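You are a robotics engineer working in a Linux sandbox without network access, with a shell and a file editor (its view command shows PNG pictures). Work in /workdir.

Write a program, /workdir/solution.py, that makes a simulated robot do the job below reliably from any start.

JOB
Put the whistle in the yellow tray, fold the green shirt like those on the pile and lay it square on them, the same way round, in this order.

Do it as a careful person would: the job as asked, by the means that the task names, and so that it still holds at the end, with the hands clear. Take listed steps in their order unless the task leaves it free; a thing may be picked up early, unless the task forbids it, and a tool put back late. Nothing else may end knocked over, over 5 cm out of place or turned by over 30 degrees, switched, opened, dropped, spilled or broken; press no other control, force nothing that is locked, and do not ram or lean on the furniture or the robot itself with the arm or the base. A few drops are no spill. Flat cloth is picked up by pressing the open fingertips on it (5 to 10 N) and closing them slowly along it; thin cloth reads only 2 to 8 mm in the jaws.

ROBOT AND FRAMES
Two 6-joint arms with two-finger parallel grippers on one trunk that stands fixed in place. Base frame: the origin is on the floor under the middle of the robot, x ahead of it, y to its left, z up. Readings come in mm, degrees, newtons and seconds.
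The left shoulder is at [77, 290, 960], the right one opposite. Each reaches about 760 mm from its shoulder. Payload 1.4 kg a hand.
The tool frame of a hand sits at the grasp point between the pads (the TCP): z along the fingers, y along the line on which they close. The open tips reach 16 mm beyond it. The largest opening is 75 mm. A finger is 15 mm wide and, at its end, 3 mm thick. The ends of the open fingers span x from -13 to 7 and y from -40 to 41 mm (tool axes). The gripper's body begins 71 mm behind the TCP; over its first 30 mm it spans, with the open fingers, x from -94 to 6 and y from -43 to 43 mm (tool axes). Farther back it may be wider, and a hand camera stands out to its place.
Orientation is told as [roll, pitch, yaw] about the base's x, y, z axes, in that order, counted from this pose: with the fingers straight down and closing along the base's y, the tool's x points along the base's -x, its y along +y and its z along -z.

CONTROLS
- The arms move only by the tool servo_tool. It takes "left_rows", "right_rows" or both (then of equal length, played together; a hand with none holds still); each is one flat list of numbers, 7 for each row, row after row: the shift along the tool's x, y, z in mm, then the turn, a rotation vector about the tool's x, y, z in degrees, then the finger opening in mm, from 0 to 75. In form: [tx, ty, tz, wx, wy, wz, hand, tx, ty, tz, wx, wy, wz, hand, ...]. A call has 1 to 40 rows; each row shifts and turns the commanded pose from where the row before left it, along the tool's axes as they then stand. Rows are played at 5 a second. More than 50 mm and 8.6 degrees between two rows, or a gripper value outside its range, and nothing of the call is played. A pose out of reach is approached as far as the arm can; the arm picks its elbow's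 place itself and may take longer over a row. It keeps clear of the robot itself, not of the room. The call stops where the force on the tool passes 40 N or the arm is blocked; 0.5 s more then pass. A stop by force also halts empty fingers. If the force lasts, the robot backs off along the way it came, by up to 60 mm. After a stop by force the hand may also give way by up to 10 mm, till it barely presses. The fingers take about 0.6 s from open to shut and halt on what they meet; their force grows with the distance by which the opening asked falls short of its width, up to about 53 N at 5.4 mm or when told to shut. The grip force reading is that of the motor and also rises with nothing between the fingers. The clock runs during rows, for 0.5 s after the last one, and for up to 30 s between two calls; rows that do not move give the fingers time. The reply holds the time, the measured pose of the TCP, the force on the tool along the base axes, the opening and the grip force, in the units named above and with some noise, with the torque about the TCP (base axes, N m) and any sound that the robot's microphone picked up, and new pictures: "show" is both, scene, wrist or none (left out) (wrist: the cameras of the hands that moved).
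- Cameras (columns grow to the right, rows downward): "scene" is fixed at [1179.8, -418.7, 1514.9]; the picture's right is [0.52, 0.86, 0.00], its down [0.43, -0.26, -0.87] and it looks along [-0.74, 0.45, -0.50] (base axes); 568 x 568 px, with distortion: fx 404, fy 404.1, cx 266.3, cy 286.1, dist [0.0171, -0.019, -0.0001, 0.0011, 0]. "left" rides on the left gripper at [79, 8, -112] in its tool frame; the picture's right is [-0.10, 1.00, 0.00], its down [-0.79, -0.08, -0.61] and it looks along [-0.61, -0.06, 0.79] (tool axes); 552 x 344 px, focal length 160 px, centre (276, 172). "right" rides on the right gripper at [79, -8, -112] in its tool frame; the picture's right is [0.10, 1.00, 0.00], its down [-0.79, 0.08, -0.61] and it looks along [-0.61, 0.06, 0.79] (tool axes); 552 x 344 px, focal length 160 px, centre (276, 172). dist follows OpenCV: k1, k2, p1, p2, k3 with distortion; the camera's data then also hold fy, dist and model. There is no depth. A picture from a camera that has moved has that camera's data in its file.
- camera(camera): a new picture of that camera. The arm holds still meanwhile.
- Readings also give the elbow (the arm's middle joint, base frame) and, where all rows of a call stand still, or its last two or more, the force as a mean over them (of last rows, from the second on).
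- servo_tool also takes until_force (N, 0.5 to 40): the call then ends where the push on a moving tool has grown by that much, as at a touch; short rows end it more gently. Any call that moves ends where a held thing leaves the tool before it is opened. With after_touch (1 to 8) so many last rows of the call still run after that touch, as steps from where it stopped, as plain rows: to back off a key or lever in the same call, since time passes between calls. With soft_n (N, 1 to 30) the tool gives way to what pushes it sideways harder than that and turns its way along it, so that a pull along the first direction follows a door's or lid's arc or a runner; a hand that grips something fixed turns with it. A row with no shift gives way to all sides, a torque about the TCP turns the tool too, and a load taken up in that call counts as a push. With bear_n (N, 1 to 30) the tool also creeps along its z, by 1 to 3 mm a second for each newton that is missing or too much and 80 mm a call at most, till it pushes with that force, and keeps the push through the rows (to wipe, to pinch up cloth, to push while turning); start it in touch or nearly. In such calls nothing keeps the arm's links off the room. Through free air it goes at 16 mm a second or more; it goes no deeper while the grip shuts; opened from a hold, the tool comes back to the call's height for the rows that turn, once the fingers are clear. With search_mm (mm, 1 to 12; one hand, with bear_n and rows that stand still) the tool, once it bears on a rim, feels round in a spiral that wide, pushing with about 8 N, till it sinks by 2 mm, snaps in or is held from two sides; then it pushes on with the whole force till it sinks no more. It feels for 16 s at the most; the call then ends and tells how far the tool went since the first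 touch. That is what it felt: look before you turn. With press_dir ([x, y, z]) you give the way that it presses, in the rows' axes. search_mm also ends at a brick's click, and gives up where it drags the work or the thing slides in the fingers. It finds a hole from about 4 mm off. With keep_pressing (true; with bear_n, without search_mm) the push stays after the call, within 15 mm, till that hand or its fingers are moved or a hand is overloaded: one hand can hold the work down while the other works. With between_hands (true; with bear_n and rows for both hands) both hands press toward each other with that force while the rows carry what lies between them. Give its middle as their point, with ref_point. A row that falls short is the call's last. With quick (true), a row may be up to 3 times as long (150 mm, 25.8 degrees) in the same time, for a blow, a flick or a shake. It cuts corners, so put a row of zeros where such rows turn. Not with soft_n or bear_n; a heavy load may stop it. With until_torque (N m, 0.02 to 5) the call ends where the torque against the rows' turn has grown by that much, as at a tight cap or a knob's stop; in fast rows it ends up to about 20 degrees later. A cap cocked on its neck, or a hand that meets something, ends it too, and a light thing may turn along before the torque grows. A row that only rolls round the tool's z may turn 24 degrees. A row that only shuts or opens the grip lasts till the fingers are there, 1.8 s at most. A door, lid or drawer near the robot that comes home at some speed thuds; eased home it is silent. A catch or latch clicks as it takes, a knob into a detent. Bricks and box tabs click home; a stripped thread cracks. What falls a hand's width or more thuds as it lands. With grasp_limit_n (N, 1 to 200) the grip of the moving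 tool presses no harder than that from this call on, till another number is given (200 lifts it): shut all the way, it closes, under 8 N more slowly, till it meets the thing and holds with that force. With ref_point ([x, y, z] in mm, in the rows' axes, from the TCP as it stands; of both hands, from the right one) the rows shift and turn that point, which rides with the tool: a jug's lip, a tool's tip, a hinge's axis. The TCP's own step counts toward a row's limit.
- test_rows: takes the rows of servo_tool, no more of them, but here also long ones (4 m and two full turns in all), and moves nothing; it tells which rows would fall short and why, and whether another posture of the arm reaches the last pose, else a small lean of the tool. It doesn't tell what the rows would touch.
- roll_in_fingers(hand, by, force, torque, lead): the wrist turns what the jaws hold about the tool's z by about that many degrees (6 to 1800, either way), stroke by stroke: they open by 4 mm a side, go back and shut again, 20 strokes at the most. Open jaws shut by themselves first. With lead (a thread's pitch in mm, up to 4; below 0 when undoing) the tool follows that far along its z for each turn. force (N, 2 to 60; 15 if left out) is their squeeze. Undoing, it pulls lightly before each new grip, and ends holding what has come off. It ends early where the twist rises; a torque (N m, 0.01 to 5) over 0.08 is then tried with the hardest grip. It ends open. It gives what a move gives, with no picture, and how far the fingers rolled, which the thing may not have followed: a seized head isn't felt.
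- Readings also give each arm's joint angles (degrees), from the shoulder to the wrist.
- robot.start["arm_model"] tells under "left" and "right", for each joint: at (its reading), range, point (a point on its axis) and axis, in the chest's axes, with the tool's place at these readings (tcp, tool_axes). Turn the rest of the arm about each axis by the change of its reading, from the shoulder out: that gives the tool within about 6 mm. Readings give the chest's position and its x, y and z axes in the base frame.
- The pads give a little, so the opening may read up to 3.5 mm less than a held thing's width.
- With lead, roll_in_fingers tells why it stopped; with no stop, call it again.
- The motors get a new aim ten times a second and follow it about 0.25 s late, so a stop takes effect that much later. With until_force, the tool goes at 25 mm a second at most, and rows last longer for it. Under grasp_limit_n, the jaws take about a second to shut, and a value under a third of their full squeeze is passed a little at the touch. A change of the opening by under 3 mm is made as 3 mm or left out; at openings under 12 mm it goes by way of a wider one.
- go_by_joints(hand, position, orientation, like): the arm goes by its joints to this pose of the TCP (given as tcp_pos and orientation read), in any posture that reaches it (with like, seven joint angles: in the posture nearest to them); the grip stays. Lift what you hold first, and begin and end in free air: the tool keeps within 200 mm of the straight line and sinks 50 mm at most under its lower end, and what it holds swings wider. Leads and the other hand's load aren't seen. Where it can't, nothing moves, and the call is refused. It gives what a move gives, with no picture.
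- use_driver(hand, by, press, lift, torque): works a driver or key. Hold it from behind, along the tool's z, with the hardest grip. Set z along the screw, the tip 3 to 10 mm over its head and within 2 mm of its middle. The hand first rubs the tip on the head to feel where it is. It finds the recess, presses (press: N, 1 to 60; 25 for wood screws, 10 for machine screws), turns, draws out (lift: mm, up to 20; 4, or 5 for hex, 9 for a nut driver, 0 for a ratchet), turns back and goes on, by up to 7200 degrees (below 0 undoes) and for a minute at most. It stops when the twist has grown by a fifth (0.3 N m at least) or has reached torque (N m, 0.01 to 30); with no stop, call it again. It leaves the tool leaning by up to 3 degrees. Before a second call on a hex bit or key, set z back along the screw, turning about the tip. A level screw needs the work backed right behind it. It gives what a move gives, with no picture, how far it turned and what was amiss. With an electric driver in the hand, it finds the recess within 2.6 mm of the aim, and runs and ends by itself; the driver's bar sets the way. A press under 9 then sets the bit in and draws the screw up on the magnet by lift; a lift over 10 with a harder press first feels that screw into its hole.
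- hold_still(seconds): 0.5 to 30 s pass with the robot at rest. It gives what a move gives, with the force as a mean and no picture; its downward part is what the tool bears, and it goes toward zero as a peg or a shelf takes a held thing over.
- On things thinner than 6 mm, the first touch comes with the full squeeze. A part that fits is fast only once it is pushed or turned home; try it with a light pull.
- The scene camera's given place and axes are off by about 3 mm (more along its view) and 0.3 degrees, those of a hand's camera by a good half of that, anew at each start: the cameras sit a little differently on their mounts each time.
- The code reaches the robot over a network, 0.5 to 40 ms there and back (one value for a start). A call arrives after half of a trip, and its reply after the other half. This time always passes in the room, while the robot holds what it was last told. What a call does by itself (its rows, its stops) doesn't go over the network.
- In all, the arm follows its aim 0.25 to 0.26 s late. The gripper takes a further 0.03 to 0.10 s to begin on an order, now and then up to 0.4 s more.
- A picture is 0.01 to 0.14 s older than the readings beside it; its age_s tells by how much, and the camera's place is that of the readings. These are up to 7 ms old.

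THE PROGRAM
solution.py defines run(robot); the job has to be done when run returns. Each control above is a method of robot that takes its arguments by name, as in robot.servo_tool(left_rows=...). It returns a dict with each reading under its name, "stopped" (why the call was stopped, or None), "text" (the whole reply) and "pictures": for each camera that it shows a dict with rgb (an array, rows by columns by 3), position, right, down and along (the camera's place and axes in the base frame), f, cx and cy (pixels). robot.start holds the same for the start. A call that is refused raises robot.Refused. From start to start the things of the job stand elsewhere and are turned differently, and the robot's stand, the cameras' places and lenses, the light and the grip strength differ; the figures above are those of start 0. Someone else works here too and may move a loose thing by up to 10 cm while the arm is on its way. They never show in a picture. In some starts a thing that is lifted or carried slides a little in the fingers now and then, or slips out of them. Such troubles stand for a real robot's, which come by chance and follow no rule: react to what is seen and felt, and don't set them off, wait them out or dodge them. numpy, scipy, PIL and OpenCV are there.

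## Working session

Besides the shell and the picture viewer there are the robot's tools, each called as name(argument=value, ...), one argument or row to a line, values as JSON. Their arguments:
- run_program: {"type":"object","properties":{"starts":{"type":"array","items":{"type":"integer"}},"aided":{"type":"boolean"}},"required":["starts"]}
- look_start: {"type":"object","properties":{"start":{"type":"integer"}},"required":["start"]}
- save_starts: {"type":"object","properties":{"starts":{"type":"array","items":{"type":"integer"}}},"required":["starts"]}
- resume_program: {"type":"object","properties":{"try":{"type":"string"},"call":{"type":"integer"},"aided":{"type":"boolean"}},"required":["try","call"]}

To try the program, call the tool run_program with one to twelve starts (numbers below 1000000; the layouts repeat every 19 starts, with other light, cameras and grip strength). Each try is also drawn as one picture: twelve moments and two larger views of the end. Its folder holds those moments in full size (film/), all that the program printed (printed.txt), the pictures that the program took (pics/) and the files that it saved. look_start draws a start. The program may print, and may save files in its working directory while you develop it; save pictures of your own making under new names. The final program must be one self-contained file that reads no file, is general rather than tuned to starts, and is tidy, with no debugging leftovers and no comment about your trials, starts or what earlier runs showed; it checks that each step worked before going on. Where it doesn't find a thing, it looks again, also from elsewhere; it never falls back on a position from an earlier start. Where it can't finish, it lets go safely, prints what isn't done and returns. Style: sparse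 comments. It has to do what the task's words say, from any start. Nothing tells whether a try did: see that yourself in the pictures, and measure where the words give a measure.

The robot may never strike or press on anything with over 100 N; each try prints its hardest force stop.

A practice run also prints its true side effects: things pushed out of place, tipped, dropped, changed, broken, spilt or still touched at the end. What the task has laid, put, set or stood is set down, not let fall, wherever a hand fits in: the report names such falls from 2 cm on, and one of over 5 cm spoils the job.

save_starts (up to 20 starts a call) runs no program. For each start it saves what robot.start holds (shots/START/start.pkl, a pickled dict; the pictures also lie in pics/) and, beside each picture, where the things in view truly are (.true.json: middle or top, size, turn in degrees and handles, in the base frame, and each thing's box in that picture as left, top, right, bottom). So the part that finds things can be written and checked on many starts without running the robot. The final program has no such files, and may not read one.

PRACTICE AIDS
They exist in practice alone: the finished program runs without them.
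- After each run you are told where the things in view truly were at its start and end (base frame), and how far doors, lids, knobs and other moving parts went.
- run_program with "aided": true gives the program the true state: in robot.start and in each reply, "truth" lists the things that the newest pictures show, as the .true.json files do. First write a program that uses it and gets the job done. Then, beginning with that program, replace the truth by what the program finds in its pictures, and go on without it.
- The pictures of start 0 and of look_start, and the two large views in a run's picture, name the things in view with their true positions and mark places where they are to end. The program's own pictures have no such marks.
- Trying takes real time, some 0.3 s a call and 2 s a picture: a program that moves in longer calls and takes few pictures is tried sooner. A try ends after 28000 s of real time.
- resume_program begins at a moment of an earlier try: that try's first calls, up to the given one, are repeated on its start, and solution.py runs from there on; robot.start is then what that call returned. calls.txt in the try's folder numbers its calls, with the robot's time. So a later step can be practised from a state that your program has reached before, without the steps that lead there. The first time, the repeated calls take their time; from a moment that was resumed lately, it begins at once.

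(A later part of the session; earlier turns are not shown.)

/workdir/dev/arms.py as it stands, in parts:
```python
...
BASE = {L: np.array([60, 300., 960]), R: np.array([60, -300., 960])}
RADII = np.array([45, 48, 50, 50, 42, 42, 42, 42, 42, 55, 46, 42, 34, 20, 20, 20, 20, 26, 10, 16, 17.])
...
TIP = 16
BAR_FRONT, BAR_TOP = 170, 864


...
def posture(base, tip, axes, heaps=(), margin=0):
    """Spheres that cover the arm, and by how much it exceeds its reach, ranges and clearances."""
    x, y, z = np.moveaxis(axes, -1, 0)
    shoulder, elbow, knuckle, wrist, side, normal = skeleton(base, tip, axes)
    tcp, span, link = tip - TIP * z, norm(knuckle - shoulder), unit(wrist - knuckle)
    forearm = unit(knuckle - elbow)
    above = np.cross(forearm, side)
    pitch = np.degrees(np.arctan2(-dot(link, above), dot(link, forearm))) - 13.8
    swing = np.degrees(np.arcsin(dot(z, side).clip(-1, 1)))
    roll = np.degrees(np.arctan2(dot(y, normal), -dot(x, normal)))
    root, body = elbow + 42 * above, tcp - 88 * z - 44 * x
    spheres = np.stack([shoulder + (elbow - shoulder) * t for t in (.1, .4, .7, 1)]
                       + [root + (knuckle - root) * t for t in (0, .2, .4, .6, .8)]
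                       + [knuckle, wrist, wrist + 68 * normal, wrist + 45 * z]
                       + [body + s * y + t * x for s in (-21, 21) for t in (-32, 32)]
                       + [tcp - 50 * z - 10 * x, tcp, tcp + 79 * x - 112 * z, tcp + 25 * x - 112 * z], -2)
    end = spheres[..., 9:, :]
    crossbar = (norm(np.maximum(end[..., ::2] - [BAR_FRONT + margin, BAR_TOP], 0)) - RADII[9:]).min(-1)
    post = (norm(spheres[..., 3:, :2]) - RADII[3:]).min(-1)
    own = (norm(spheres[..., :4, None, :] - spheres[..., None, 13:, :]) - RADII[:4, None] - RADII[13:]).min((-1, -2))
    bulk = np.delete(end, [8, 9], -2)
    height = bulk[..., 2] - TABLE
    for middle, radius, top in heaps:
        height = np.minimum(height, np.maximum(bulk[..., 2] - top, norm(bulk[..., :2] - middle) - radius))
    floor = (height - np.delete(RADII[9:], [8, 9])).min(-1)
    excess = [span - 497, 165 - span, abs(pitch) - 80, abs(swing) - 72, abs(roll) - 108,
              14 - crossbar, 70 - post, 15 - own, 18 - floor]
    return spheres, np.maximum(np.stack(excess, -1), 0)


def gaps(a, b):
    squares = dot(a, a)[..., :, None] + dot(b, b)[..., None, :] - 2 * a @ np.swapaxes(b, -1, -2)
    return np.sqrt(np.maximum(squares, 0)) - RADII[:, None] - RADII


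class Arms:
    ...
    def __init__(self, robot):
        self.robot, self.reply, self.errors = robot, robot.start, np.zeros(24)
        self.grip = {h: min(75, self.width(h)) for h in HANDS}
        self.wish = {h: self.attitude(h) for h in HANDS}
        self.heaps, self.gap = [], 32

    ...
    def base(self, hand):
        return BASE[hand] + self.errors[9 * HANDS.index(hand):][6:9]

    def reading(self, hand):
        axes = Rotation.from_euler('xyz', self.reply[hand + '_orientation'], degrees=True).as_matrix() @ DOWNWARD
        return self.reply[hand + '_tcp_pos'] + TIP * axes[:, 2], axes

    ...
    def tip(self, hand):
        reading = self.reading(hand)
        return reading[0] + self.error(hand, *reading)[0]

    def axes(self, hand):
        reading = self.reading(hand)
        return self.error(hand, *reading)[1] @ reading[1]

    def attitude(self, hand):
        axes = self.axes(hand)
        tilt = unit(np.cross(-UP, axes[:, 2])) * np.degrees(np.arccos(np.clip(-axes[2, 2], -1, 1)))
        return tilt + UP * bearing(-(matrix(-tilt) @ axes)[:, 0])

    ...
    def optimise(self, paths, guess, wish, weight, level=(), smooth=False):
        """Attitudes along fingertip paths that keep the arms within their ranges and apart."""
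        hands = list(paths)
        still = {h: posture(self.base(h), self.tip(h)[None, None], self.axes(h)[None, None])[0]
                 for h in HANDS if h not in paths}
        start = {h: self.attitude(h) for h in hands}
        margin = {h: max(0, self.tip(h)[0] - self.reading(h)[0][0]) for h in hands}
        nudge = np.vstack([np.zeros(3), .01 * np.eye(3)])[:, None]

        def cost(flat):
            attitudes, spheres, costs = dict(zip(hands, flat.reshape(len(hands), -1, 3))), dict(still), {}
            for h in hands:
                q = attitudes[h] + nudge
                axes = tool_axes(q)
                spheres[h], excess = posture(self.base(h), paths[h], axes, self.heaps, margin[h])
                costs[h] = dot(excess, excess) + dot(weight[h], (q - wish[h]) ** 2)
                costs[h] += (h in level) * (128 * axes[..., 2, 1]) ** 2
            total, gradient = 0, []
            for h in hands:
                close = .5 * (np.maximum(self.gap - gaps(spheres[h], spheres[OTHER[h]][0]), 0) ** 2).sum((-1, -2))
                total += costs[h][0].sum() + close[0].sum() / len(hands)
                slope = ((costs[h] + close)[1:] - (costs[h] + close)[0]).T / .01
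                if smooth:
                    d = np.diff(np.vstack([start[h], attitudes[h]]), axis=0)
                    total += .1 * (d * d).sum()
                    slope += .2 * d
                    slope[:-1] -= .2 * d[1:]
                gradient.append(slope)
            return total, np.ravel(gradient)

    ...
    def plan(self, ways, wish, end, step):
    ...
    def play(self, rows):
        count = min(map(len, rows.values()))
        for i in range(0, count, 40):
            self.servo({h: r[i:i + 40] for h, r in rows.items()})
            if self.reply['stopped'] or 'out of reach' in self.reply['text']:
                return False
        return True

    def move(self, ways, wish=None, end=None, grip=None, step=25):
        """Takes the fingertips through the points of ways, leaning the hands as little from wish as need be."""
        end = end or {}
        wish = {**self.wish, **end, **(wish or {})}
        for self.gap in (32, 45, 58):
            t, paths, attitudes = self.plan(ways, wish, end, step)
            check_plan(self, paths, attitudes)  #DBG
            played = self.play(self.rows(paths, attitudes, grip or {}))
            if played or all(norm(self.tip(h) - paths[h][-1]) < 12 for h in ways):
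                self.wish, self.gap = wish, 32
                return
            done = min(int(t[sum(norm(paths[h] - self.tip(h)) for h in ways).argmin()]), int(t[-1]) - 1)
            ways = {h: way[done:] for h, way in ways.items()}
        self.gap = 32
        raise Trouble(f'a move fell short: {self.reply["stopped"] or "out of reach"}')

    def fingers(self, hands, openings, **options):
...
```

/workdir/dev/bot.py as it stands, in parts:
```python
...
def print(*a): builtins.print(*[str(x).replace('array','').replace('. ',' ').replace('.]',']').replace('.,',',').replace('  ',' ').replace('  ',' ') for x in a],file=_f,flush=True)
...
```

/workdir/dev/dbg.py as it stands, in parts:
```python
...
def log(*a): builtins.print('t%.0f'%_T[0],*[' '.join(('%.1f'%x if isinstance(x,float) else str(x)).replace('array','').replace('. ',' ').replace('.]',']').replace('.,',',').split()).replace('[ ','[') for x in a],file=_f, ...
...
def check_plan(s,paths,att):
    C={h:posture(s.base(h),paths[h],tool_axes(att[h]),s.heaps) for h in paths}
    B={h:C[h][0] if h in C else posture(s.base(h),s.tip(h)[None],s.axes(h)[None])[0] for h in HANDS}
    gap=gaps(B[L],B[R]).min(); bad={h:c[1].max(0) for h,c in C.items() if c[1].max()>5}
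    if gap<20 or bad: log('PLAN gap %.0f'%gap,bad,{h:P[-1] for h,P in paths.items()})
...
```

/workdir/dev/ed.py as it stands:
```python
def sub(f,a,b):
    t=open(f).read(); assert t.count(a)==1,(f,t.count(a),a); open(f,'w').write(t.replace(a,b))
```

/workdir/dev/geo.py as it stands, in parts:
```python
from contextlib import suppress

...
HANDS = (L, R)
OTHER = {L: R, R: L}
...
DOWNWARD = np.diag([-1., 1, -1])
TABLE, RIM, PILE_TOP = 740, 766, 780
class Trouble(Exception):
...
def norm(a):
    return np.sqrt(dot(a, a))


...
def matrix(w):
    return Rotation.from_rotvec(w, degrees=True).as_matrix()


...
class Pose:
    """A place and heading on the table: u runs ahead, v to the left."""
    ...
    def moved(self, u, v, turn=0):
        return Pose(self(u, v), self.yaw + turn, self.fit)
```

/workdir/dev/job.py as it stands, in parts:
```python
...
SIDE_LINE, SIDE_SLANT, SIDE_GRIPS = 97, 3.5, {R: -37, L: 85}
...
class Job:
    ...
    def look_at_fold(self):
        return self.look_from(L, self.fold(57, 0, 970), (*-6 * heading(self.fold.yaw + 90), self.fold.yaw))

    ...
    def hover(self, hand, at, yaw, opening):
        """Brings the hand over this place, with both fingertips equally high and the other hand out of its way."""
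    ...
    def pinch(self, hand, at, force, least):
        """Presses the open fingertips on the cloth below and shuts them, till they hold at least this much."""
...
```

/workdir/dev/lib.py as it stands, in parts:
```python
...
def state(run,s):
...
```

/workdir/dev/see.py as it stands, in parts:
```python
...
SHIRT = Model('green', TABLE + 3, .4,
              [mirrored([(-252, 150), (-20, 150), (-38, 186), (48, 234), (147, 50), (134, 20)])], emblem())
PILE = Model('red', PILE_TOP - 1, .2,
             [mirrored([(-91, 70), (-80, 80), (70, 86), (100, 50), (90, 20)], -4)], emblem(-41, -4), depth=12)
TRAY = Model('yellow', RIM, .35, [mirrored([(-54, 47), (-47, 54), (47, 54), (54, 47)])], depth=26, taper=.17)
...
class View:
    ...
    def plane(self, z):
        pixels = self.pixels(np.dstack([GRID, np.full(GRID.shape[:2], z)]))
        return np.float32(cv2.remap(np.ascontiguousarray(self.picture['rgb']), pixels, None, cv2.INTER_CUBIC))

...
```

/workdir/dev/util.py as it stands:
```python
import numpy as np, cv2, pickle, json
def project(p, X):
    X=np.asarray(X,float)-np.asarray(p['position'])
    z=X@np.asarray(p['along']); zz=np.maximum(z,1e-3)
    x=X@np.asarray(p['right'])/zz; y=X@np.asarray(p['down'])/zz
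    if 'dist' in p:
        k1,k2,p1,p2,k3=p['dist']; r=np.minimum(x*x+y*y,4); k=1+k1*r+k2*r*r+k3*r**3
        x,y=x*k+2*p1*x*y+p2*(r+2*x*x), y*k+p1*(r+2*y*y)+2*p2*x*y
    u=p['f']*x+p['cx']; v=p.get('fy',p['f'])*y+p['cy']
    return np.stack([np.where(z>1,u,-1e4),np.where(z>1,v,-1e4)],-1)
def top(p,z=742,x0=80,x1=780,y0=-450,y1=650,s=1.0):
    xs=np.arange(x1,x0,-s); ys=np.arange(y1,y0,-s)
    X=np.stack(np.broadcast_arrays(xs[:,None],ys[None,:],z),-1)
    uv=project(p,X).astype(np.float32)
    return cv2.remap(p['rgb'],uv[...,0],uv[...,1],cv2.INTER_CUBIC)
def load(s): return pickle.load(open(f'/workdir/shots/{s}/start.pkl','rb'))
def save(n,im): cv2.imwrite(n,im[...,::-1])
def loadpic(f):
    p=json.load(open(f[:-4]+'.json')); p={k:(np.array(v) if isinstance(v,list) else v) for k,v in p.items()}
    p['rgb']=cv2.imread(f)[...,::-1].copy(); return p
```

View /workdir/dev/t.png

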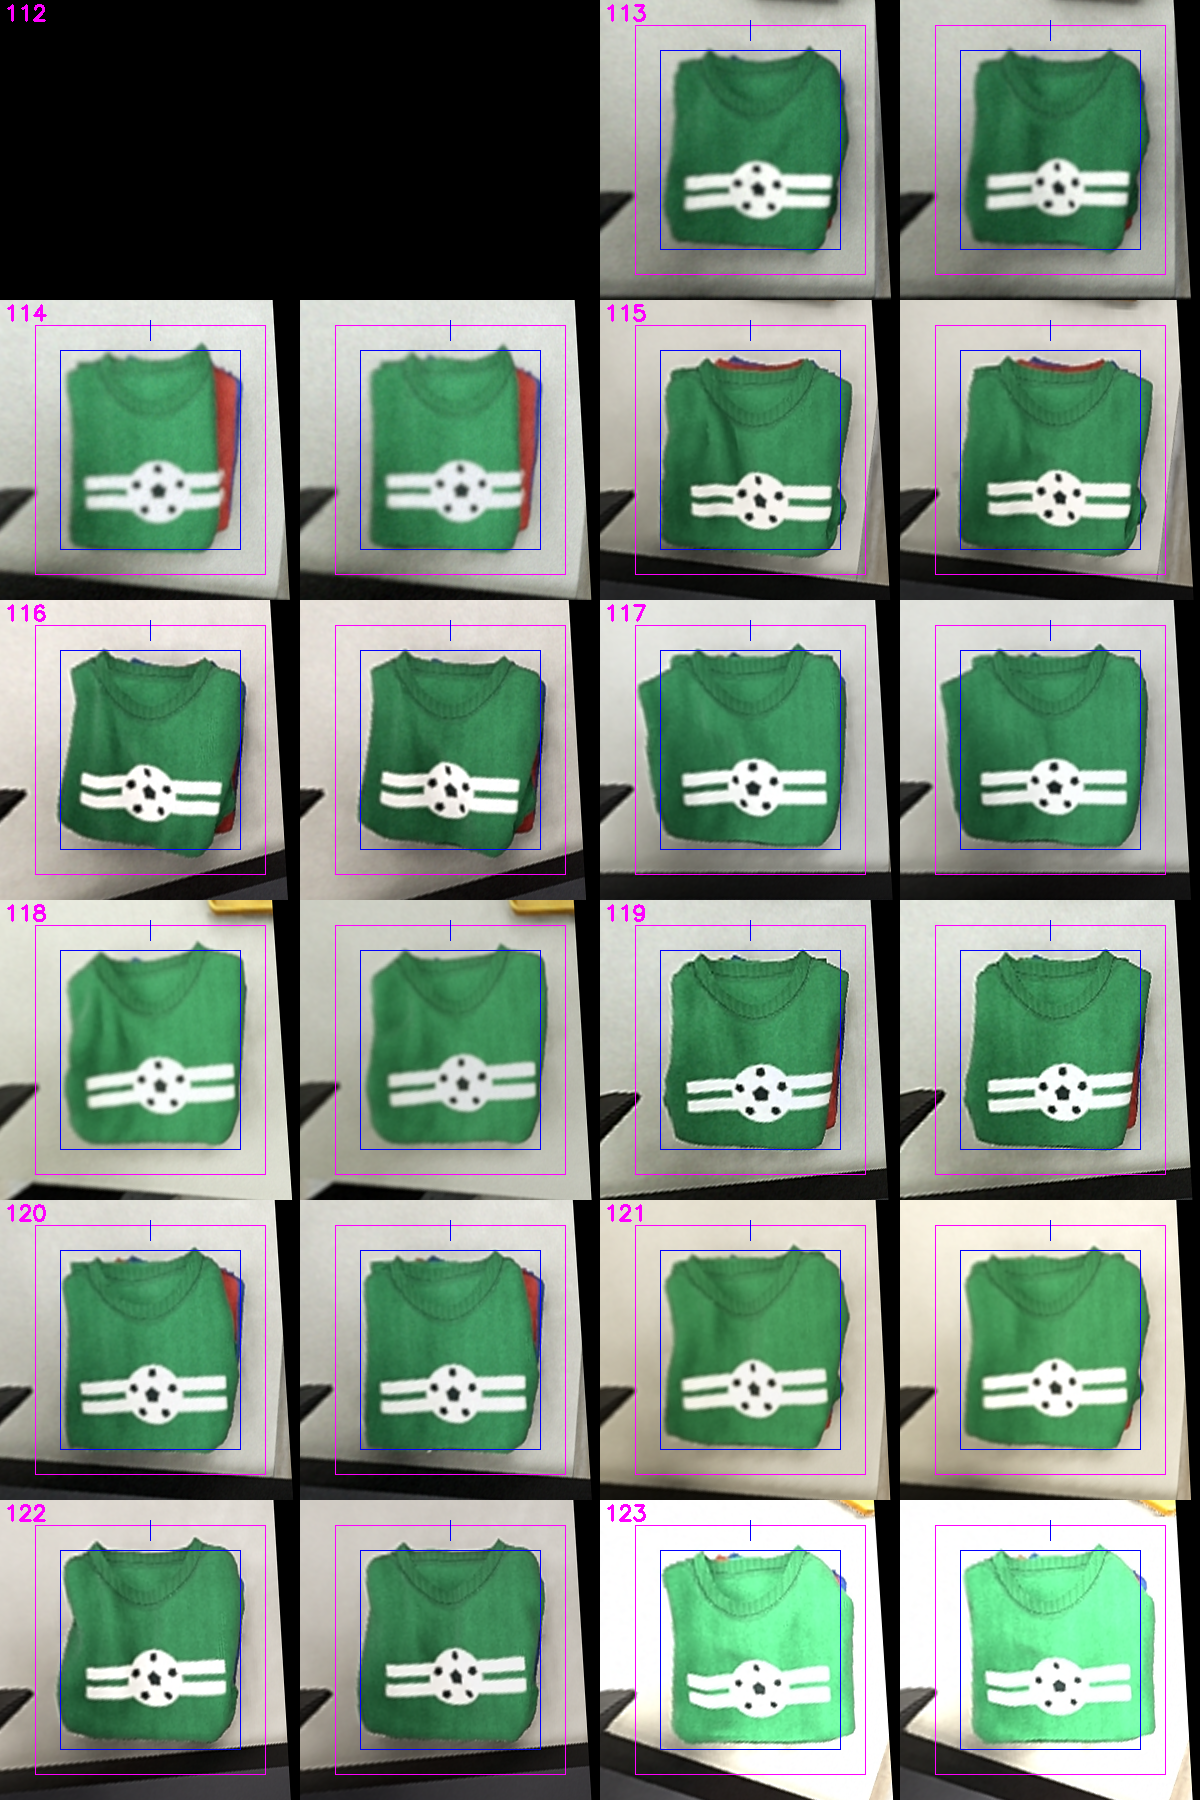

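```bash
cd /workdir/dev; grep -E "TRUTH|lay |pinch" ../runs/019_start117/log.txt | head -16 | cut -c1-120; cat > x3.py <<'E'
exec(open('lib.py').read())
rows=[]
for RUN,s in ((19,117),(18,105),(19,114)):
    d=f'/workdir/runs/{RUN:03d}_start{s}/'
    e,P,V,T=state(RUN,s)
    ims=[cv2.resize(cv2.imread(d+'half.png')[...,::-1],(450,260)), cv2.resize(cv2.imread(sorted(glob.glob(d+'lay*.png'))[-1])[...,::-1],(260,260))]
    i=max(i for i,v in enumerate(V) if v[0]=='left')
    if s!=114: ims+=[cv2.resize(V[i][1]().picture['rgb'][40:300,120:440],(320,260)),cv2.resize(V[-1][1]().picture['rgb'][250:450,50:300],(320,260),interpolation=cv2.INTER_CUBIC)]
    else: ims+=[cv2.resize(V[i+2][1]().picture['rgb'],(320,260)),cv2.resize(np.uint8(V[i+2][1]().plane(800).clip(0,255))[::-1,::-1],(320,260))]; print(V[0][2][2]['position'])
    rows.append(np.hstack(ims))
save('t.png',np.vstack(rows))
E
python x3.py
```

```text
t68 pinch right [-2 9 -1] [26 9 -69] w 2.5
t80 pinch left [-1 2 -0] [0 0 -75] w 3.0
t113 pinch right [1 -0 4] [7 -5 54] w 7.0
t127 pinch left [-15 -18 6] [-19 23 37] w 5.0
t127 TRUTH corners [8 456] [-60 391] [117 136] [200 251] neck [114 361] top 788.0
t147 TRUTH corners [79 80] [-100 69] [-65 -72] [93 -81] neck [82 6] top 831.0
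t147 lay 0 [-14 -3] [7 -0] 4.5 6.2
t163 TRUTH corners [79 83] [-96 69] [-92 -74] [88 -80] neck [83 8] top 827.0
t163 lay 1 [-23 -4] [-3 -14] 4.5 5.0
t179 TRUTH corners [79 82] [-97 68] [-92 -75] [86 -78] neck [82 7] top 826.0
t179 lay 2 [-19 8] [-1 -4] 4.5 5.0
t188 TRUTH corners [55 113] [-88 74] [-92 -75] [86 -81] neck [83 4] top 823.0
t196 TRUTH corners [83 85] [-86 85] [-92 -75] [86 -81] neck [83 4] top 822.0
t203 TRUTH corners [83 85] [-86 85] [-93 -77] [86 -81] neck [83 4] top 816.0
t214 TRUTH corners [83 85] [-85 85] [-93 -75] [86 -81] neck [83 4] top 816.0
t221 TRUTH corners [84 85] [-85 85] [-93 -76] [86 -82] neck [83 4] top 816.0
[1769. 2837. 2087.]
```

View /workdir/dev/t.png

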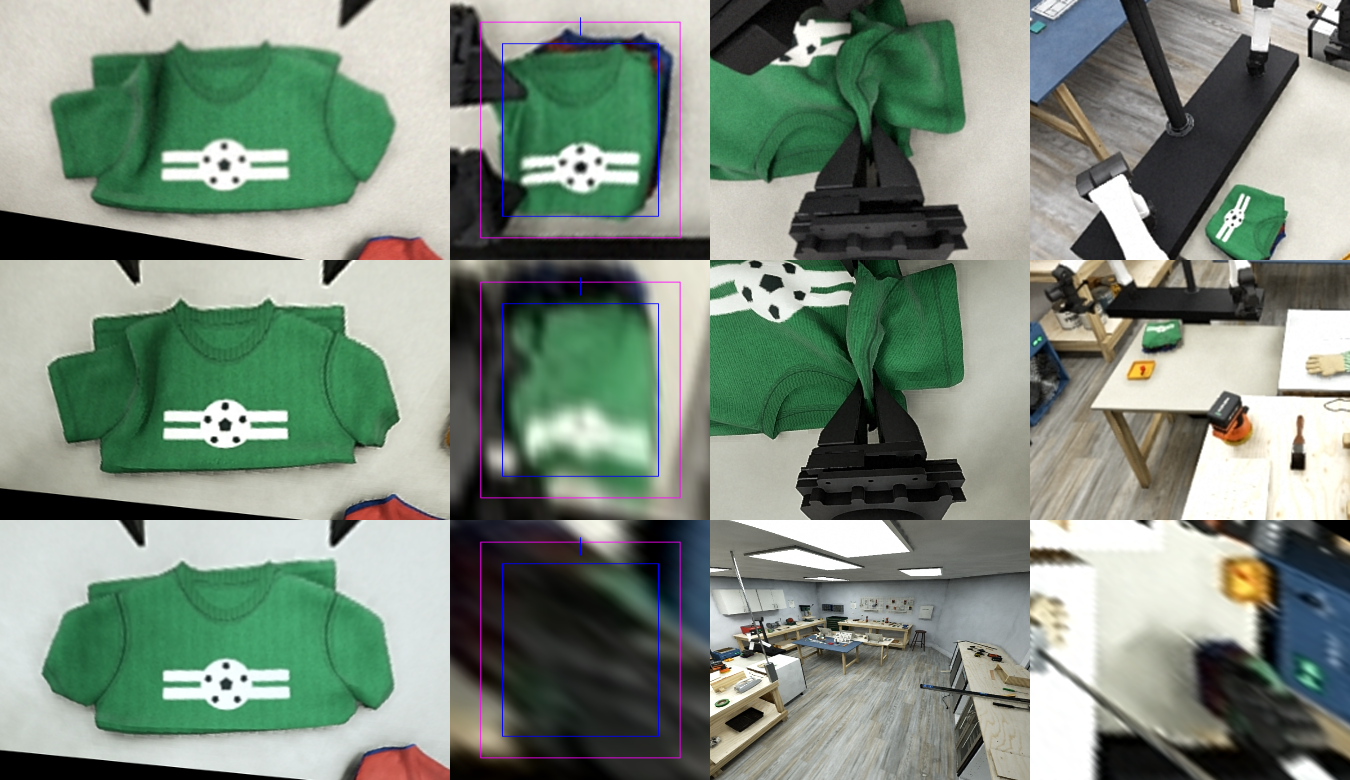

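```bash
cd /workdir/dev; cat > halves.py <<'E'
import sys,glob,cv2,numpy as np,re
ims=[]
for RUN in map(int,sys.argv[1:]):
  for d in sorted(glob.glob(f'/workdir/runs/{RUN:03d}_*'),key=lambda r:int(r.split('start')[-1])):
    T=open(d+'/log.txt').read(); im=cv2.imread(d+'/half.png')
    if im is None: continue
    im=cv2.resize(im[25:275],(390,188)); p=re.findall(r'pinch \w+ \[.*?\] \[(.*?)\] w (\S+)',T); e=re.findall(r'end \[(.*?)\] \[(.*?)\]',T)
    cv2.putText(im,'%s L%s R%s end%s'%(d.split('start')[-1],p[1][0].split()[2],p[0][0].split()[2],e[0][1].split()[1] if e else ''),(2,14),0,.5,(255,0,255),2); ims.append(im)
while len(ims)%4: ims.append(ims[0]*0)
cv2.imwrite('t.png',np.vstack([np.hstack(ims[i:i+4]) for i in range(0,len(ims),4)]))
E
python halves.py 18 19
```

```text
(no output)
```

View /workdir/dev/t.png

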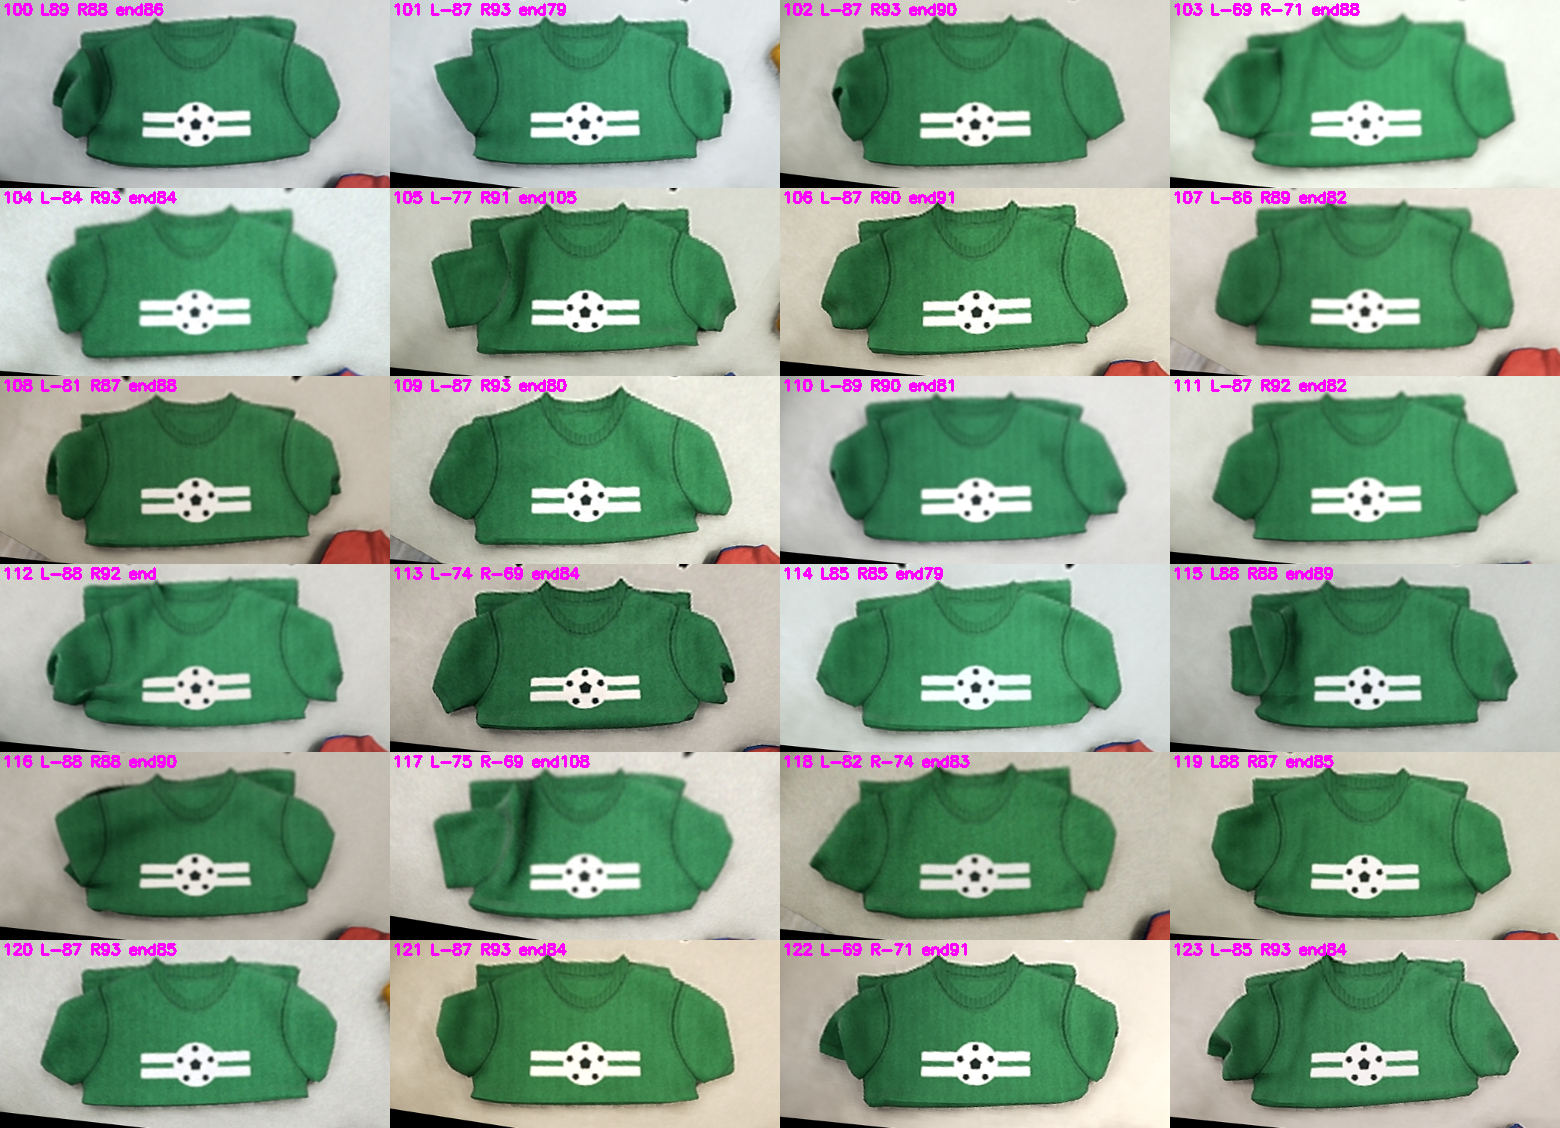

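```bash
cd /workdir/dev
cat > x8.py <<'E'
exec(open('lib.py').read())
class Rb: pass
def setup(RUN,s):
    e,P,V,T=state(RUN,s); rb=Rb(); i=[i for i,v in enumerate(V) if v[0]=='left'][2]; rb.start=dict(V[i][2][1]); j=Job(rb); j.arms.errors=e
    j.arms.heaps=[(P[1].at,120,PILE_TOP),(P[2].at,70,RIM)]; j.map={SHIRT:P[0],PILE:P[1],TRAY:P[2]}
    def servo(**k):
        st=dict(j.arms.reply,stopped=None,text='')
        for h in HANDS:
            if h+'_rows' in k:
                M=Rotation.from_euler('xyz',st[h+'_orientation'],degrees=True).as_matrix()@DOWNWARD; p=np.array(st[h+'_tcp_pos'])
                for x in np.reshape(k[h+'_rows'],(-1,7)): p=p+M@x[:3]; M=M@matrix(x[3:6])
                st[h+'_tcp_pos']=p; st[h+'_orientation']=Rotation.from_matrix(M@DOWNWARD).as_euler('xyz',degrees=True); st[h+'_gripper_width']=max(6,x[6])
        return st
    rb.servo_tool=servo
    m=re.search(r'half \((\S+) (\S+) (\S+)d.*?\[(.*?)\]',T); return j,Pose((float(m[1]),float(m[2])),float(m[3])),np.median([float(x) for x in m[4].split()])
def show(a,tag):
    C={h:posture(a.base(h),a.tip(h)[None],a.axes(h)[None],a.heaps) for h in HANDS}
    D={h:posture(BASE[h],a.reading(h)[0][None],a.reading(h)[1][None],a.heaps) for h in HANDS}
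    print(tag,[(a.tip(h),a.attitude(h),a.tip(h)-a.reading(h)[0],C[h][1][0],D[h][1][0][5].round()) for h in (R,L)],'gap %.0f %.0f'%(gaps(C[L][0],C[R][0]).min(),gaps(D[L][0],D[R][0]).min()))
if __name__=='__main__':
  for s in (112,113,117):
    j,half,fu=setup(19,s); side=half.moved(0,SIDE_LINE,SIDE_SLANT); grips={R:SIDE_GRIPS[R]+np.clip(fu+55,-10,15),L:SIDE_GRIPS[L]}
    for h in (R,L):
        j.hover(h,side(grips[h],0),side.yaw,55); j.pinch(h,side(grips[h],0),10,3); show(j.arms,f'{s} {h}')
E
python x8.py | sed 's/array//g; s/np.float64//g; s/\.//g; s/  */ /g'; grep -E "^(5[0-9]|6[01]) " ../runs/019_start112/calls.txt
```

```text
50 115.9 s servo_tool
51 125.8 s servo_tool
52 126.6 s servo_tool
53 128.5 s servo_tool
54 129.3 s servo_tool
55 130.1 s servo_tool
56 131.0 s servo_tool
57 132.6 s servo_tool
58 133.8 s servo_tool
59 135.0 s servo_tool
60 139.9 s servo_tool
61 139.9 s cameraTraceback (most recent call last):
  File "/workdir/dev/x8.py", line 22, in <module>
    j,half,fu=setup(19,s); side=half.moved(0,SIDE_LINE,SIDE_SLANT); grips={R:SIDE_GRIPS[R]+np.clip(fu+55,-10,15),L:SIDE_GRIPS[L]}
              ~~~~~^^^^^^
  File "/workdir/dev/x8.py", line 4, in setup
    e,P,V,T=state(RUN,s); rb=Rb(); i=[i for i,v in enumerate(V) if v[0]=='left'][2]; rb.start=dict(V[i][2][1]); j=Job(rb); j.arms.errors=e
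                                                                                                                  ~~~^^^^
  File "<string>", line 616, in __init__
  File "<string>", line 391, in __init__
  File "<string>", line 396, in width
KeyError: 'left_gripper_width'
```

```bash
cd /workdir/dev; python - <<'E'
from ed import sub
sub('x8.py',"i=[i for i,v in enumerate(V) if v[0]=='left'][2]; rb.start=dict(V[i][2][1]);","rb.start=load(s%19);")
sub('x8.py',"    rb.servo_tool=servo\n","    rb.servo_tool=servo; j.view=lambda c:None; j.fold=Pose((315,max(P[1].at[1]+250,70)),30); j.look_at_fold()\n")
E
python x8.py | sed 's/array//g; s/np.float64//g; s/\.//g; s/  */ /g'; tail -20 /tmp/fake/log.txt
```

```text
112 right [(([273, 160, 753]), ([ 3, -2, 39]), ([ 14, -20, -6]), ([1, 0, 0, 0, 0, 0, 0, 0, 0]), (70)), (([340, 435, 920]), ([ 3, -5, 30]), ([8, 2, 4]), ([0, 0, 0, 0, 0, 0, 0, 0, 0]), (00))] gap 132 120
112 left [(([273, 160, 756]), ([24, -5, 48]), ([ 14, -18, -13]), ([0, 0, 0, 0, 0, 0, 0, 0, 0]), (30)), (([370, 225, 753]), ([-15, 23, 34]), ([8, 0, 4]), ([0, 0, 0, 0, 0, 0, 0, 0, 0]), (00))] gap 32 33
113 right [(([269, 154, 753]), ([ 4, -4, 47]), ([ 5, -7, -1]), ([0, 0, 0, 0, 0, 0, 0, 0, 0]), (40)), (([340, 435, 920]), ([ 3, -5, 30]), ([5, 2, 3]), ([0, 0, 0, 0, 0, 0, 0, 0, 0]), (00))] gap 131 126
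113 left [(([269, 154, 756]), ([24, -7, 47]), ([ 5, -7, -3]), ([0, 0, 0, 0, 0, 0, 0, 0, 0]), (100)), (([370, 221, 753]), ([-13, 21, 33]), ([5, 0, 1]), ([0, 0, 0, 0, 0, 0, 0, 0, 0]), (00))] gap 35 38
117 right [(([266, 172, 753]), ([ 7, -5, 54]), ([ 8, -18, -4]), ([0, 0, 0, 0, 0, 0, 0, 0, 0]), (110)), (([340, 435, 920]), ([ 3, -5, 30]), ([4, 5, 3]), ([0, 0, 0, 0, 0, 0, 0, 0, 0]), (00))] gap 115 99
117 left [(([266, 172, 756]), ([26, -7, 53]), ([ 7, -17, -8]), ([0, 0, 0, 0, 0, 0, 0, 0, 0]), (130)), (([363, 244, 753]), ([-13, 19, 35]), ([ 6, 1, -1]), ([0, 0, 0, 0, 0, 0, 0, 0, 0]), (00))] gap 37 36
t0 pinch right [0 -0 10] [3 -2 39] w 6
t0 PLAN gap 17 {} {'left': ([370, 225, 788]), 'right': ([273, 160, 756])}
t0 pinch left [0 0 10] [-15 23 34] w 6
t0 pinch right [-0 0 10] [4 -4 47] w 6
t0 PLAN gap 19 {} {'left': ([370, 221, 788]), 'right': ([269, 154, 756])}
t0 pinch left [0 -0 10] [-13 21 33] w 6
t0 pinch right [-0 0 10] [7 -5 54] w 6
t0 pinch left [0 0 10] [-13 19 35] w 6
```

```bash
cd /workdir/dev; cat > x9.py <<'E'
import sys; __name__='x'
exec(open('x8.py').read())
j,half,fu=setup(19,112); a=j.arms; side=half.moved(0,SIDE_LINE,SIDE_SLANT); grips={R:SIDE_GRIPS[R]+np.clip(fu+55,-10,15),L:SIDE_GRIPS[L]}
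j.hover(R,side(grips[R],0),side.yaw,55); j.pinch(R,side(grips[R],0),10,3)
import copy; st=copy.deepcopy((a.reply,a.wish,a.grip)); rg=np.random.default_rng(0)
om=a.move
def mv(ways,wish=None,end=None,**k):
    print('end',end,end=' '); om(ways,wish,end,**k)
a.move=mv
for i in range(10):
    a.reply,a.wish,a.grip=copy.deepcopy(st); a.reply['right_tcp_pos']=a.reply['right_tcp_pos']+[-3,0,3]+rg.normal(0,1,3); a.reply['right_orientation']=a.reply['right_orientation']+rg.normal(0,1,3)
    j.hover(L,side(grips[L],0),side.yaw,55); show(a,'')
E
python x9.py | sed 's/array//g; s/np.float64//g; s/\.//g; s/  */ /g' | cut -c1-200; tail -12 /tmp/fake/log.txt
```

```text
end {'left': ([-20, 30, 33]), 'right': ([ 5, -4, 52])} [(([270, 160, 756]), ([ 5, -5, 52]), ([ 15, -20, -6]), ([0, 0, 0, 0, 0, 0, 0, 0, 0]), (50)), (([370, 225, 788]), ([-19, 31, 34]), ([8, 1, 3]), ([
end {'left': ([-7, 14, 28]), 'right': ([ 30, -17, 42])} [(([272, 161, 756]), ([ 30, -17, 42]), ([ 16, -18, -15]), ([ 0, 0, 0, 0, 0, 16, 0, 0, 0]), (300)), (([370, 225, 788]), ([-7, 14, 28]), ([ 8, -0,
end {'left': ([-13, 13, 47]), 'right': ([ 0, -14, 71])} [(([268, 160, 756]), ([ 0, -14, 71]), ([ 17, -21, -5]), ([0, 0, 0, 0, 0, 0, 0, 0, 0]), (30)), (([370, 225, 788]), ([-13, 13, 47]), ([8, 1, 4]), 
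end {'left': ([-19, 30, 33]), 'right': ([ 8, -4, 52])} [(([270, 162, 756]), ([ 8, -5, 53]), ([ 15, -20, -8]), ([0, 0, 0, 0, 0, 0, 0, 0, 0]), (50)), (([370, 225, 788]), ([-19, 31, 33]), ([8, 0, 3]), ([
end {'left': ([-20, 30, 33]), 'right': ([ 5, -4, 51])} [(([271, 160, 756]), ([ 4, -6, 52]), ([ 15, -20, -6]), ([0, 0, 0, 0, 0, 0, 0, 0, 0]), (50)), (([370, 225, 788]), ([-20, 32, 34]), ([8, 1, 3]), ([
end {'left': ([-15, 22, 34]), 'right': ([24, -1, 48])} [(([269, 160, 756]), ([26, -2, 48]), ([ 14, -18, -13]), ([0, 0, 0, 0, 0, 0, 0, 0, 0]), (20)), (([370, 225, 788]), ([-16, 23, 33]), ([8, 0, 4]), (
end {'left': ([-20, 30, 34]), 'right': ([ 5, -4, 52])} [(([269, 161, 756]), ([ 4, -5, 53]), ([ 15, -20, -6]), ([0, 0, 0, 0, 0, 0, 0, 0, 0]), (50)), (([370, 225, 788]), ([-20, 31, 34]), ([8, 1, 3]), ([
end {'left': ([-19, 29, 33]), 'right': ([ 9, -4, 52])} [(([271, 161, 756]), ([ 9, -6, 53]), ([ 15, -20, -8]), ([0, 0, 0, 0, 0, 0, 0, 0, 0]), (40)), (([370, 225, 788]), ([-19, 31, 34]), ([8, 1, 3]), ([
end {'left': ([-12, 12, 47]), 'right': ([ 0, -16, 71])} [(([272, 161, 756]), ([ 0, -15, 71]), ([ 17, -21, -5]), ([0, 0, 0, 0, 0, 0, 0, 0, 0]), (30)), (([370, 225, 788]), ([-12, 12, 47]), ([8, 1, 4]), 
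end {'left': ([-12, 12, 45]), 'right': ([ 1, -14, 72])} [(([269, 161, 756]), ([ 1, -14, 72]), ([ 17, -21, -5]), ([0, 0, 0, 0, 0, 0, 0, 0, 0]), (30)), (([370, 225, 788]), ([-12, 12, 45]), ([8, 1, 4]), 
t0 pinch right [0 -0 10] [3 -2 39] w 6
t0 PLAN gap 31 {'right': ([0, 0, 0, 0, 0, 16, 0, 0, 0])} {'left': ([370, 225, 788]), 'right': ([272, 161, 756])}
t0 PLAN gap 17 {} {'left': ([370, 225, 788]), 'right': ([269, 160, 756])}
```

```bash
cd /workdir/dev; cat > x10.py <<'E'
import sys; __name__='x'
exec(open('x8.py').read())
j,half,fu=setup(19,112); a=j.arms; side=half.moved(0,SIDE_LINE,SIDE_SLANT); grips={R:SIDE_GRIPS[R]+np.clip(fu+55,-10,15),L:SIDE_GRIPS[L]}
j.hover(R,side(grips[R],0),side.yaw,55); j.pinch(R,side(grips[R],0),10,3)
import copy; st=copy.deepcopy((a.reply,a.wish,a.grip)); rg=np.random.default_rng(0)
om=minimize
def minimize(f,x,**k):
    r=om(f,x,**k)
    if len(x)==6: print(r.x,'%.0f %.0f'%(r.fun,f(r.x)[0]),r.nit,r.message[:12])
    return r
for i in range(2):
    a.reply,a.wish,a.grip=copy.deepcopy(st); a.reply['right_tcp_pos']=a.reply['right_tcp_pos']+[-3,0,3]+rg.normal(0,1,3); a.reply['right_orientation']=a.reply['right_orientation']+rg.normal(0,1,3)
    j.hover(L,side(grips[L],0),side.yaw,55); print()
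E
python x10.py
```

```text
[-20.  30.  33.   5.  -4.  52.] 16 16 54 CONVERGENCE:
[  4.  -3.  52.   0. -31.  50.] 917 917 10 CONVERGENCE:
[-1.  1. 24. 35. 11. 28.] 17 17 36 CONVERGENCE:
[-15.  22.  34.  13. -21.  35.] 912 912 7 CONVERGENCE:
[ -7.  14.  28.  29. -16.  41.] 912 912 14 CONVERGENCE:
[  2.  -2.  48.   1. -37.  49.] 979 979 8 CONVERGENCE:
[  -5.    4. -128.   21.  -34.   40.] 934 934 13 CONVERGENCE:
[  -4.    3. -127.    9.  -42.   50.] 986 986 13 CONVERGENCE:
[  -9.    6. -124.    4.  -39.   49.] 987 987 21 CONVERGENCE:
[  -3.    2. -129.   27.  -36.   45.] 923 923 36 CONVERGENCE:
[  -5.    4. -127.   38.  -23.   43.] 924 924 10 CONVERGENCE:
[  -2.    1. -129.   10.  -43.   50.] 986 986 11 CONVERGENCE:

[ -5.   4.  51.   1. -27.  59.] 921 921 11 CONVERGENCE:
[  4.  -3.  52.   0. -31.  50.] 917 917 10 CONVERGENCE:
[  3. -11.  16.  38. -19.  32.] 923 923 9 CONVERGENCE:
[-15.  23.  34.  13. -21.  35.] 912 912 7 CONVERGENCE:
[ -7.  14.  28.  30. -17.  42.] 912 912 13 CONVERGENCE:
[  3.  -2.  48.   2. -37.  49.] 979 979 8 CONVERGENCE:
[  -7.    5. -125.   18.  -38.   42.] 985 985 15 CONVERGENCE:
[  -5.    4. -127.    9.  -42.   50.] 987 987 15 CONVERGENCE:
[ -12.    7. -122.    4.  -37.   52.] 990 990 13 CONVERGENCE:
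[  -8.    6. -125.   27.  -30.   33.] 924 924 16 CONVERGENCE:
[  -2.    2. -129.   29.  -34.   39.] 923 923 20 CONVERGENCE:
[  -0.    0. -130.   11.  -44.   50.] 986 986 16 CONVERGENCE:
```

```bash
cd /workdir/dev; cp arms.py arms019.py; cp job.py job019.py; python - <<'E'
from ed import sub
sub('arms.py',"""    crossbar = (norm(np.maximum(end[..., ::2] - [BAR_FRONT + margin, BAR_TOP], 0)) - RADII[9:]).min(-1)
""","""    beyond = end[..., ::2] - [BAR_FRONT, BAR_TOP] - margin
    crossbar = (norm(np.maximum(beyond, 0)) + np.minimum(beyond.max(-1), 0) - RADII[9:]).min(-1)
""")
sub('arms.py',"margin = {h: max(0, self.tip(h)[0] - self.reading(h)[0][0]) for h in hands}","margin = {h: np.maximum(self.tip(h) - self.reading(h)[0], 0)[::2] + self.caution['body'] for h in hands}")
sub('arms.py',"self.heaps, self.gap = [], 32","self.heaps, self.caution = [], Counter()")
sub('arms.py',"                close = .5 * (np.maximum(self.gap - gaps(spheres[h], spheres[OTHER[h]][0]), 0) ** 2).sum((-1, -2))\n",
"                lacking = GAP + self.caution['other arm'] - gaps(spheres[h], spheres[OTHER[h]][0])\n                close = .5 * (np.maximum(lacking, 0) ** 2).sum((-1, -2))\n")
sub('arms.py',"BAR_FRONT, BAR_TOP = 170, 864","BAR_FRONT, BAR_TOP = 170, 864\nGAP = 32")
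sub('arms.py',"""        for self.gap in (32, 45, 58):
            t, paths, attitudes = self.plan(ways, wish, end, step)
            check_plan(self, paths, attitudes)  #DBG
            played = self.play(self.rows(paths, attitudes, grip or {}))
            if played or all(norm(self.tip(h) - paths[h][-1]) < 12 for h in ways):
                self.wish, self.gap = wish, 32
                return
            done = min(int(t[sum(norm(paths[h] - self.tip(h)) for h in ways).argmin()]), int(t[-1]) - 1)
            ways = {h: way[done:] for h, way in ways.items()}
        self.gap = 32
        raise Trouble(f'a move fell short: {self.reply["stopped"] or "out of reach"}')
""","""        try:
            for attempt in range(5):
                t, paths, attitudes = self.plan(ways, wish, end if attempt < 2 else {}, step)
                check_plan(self, paths, attitudes)  #DBG
                played = self.play(self.rows(paths, attitudes, grip or {}))
                if played or all(norm(self.tip(h) - paths[h][-1]) < 12 for h in ways):
                    self.wish = wish
                    return
                if self.reply['stopped'] and attempt > 1:
                    break
                self.caution['other arm' if 'other arm' in self.reply['text'] else 'body'] += 11
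                done = min(int(t[sum(norm(paths[h] - self.tip(h)) for h in ways).argmin()]), int(t[-1]) - 1)
                ways = {h: way[done:] for h, way in ways.items()}
        finally:
            self.caution.clear()
        raise Trouble(f'a move fell short: {self.reply["stopped"] or "out of reach"}')
""")
sub('geo.py',"from contextlib import suppress","from collections import Counter\nfrom contextlib import suppress")
E
python x10.py;  grep -h "TEXT" ../runs/01[5-9]*/log.txt | sed 's/^t[0-9]* //; s/row [0-9]*/row N/g; s/[0-9.]\+/#/g' | sort | uniq -c | sort -rn
```

```text
[-20.  30.  33.   5.  -4.  52.] 16 16 54 ABNORMAL: 
[ -5.   5.  50.   0. -15.  72.] 29 29 29 CONVERGENCE:
[-0. -0. 23. 35.  9. 27.] 17 17 33 CONVERGENCE:
[-15.  22.  33.  23.  -2.  49.] 13 13 31 CONVERGENCE:
[-15.  22.  34.  23.  -2.  49.] 13 13 41 CONVERGENCE:
[ -5.   5.  50.   0. -15.  72.] 29 29 33 CONVERGENCE:
[ -17.    9. -119.   39.   -6.   54.] 37 37 42 CONVERGENCE:
[ -17.    9. -119.   39.   -6.   54.] 37 37 53 CONVERGENCE:
[  -9.    5. -119.    2.  -20.   79.] 52 52 39 CONVERGENCE:
[ -17.    9. -119.   38.   -6.   54.] 37 37 40 CONVERGENCE:
[ -16.    9. -120.   40.   -7.   55.] 37 37 27 CONVERGENCE:
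[  -9.    5. -119.    2.  -20.   79.] 52 52 33 CONVERGENCE:

[-15.  22.  34.  23.  -2.  48.] 13 13 69 CONVERGENCE:
[ -6.   5.  50.   0. -16.  72.] 29 29 41 CONVERGENCE:
[ 0. -1. 24. 36.  8. 27.] 17 17 37 CONVERGENCE:
[-15.  22.  34.  23.  -2.  48.] 13 13 30 CONVERGENCE:
[-15.  23.  33.  23.  -2.  48.] 13 13 39 CONVERGENCE:
[ -6.   5.  50.   0. -16.  72.] 29 29 32 CONVERGENCE:
[  -9.    6. -124.   44.  -12.   60.] 38 38 34 CONVERGENCE:
[ -16.    9. -119.   42.   -5.   51.] 37 37 67 CONVERGENCE:
[  -9.    5. -120.    2.  -20.   79.] 52 52 35 CONVERGENCE:
[ -14.    8. -121.   48.   -1.   45.] 37 37 32 CONVERGENCE:
[ -15.    9. -120.   40.   -8.   56.] 37 37 21 CONVERGENCE:
[  -9.    6. -121.    2.  -21.   80.] 53 53 30 CONVERGENCE:

     38 TEXT right hand out of reach, approached as far as the arm can: row N (row N: the arm would meet the robot's body; short by # mm and # degrees)
     13 TEXT stopped in row N (right hand): the held thing left the tool; the commanded pose is now the measured one
      4 TEXT left hand out of reach, approached as far as the arm can: row N (row N: the arm would meet the other arm; short by # mm and # degrees)
      3 TEXT stopped in row N (left hand): the held thing left the tool; the commanded pose is now the measured one
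```

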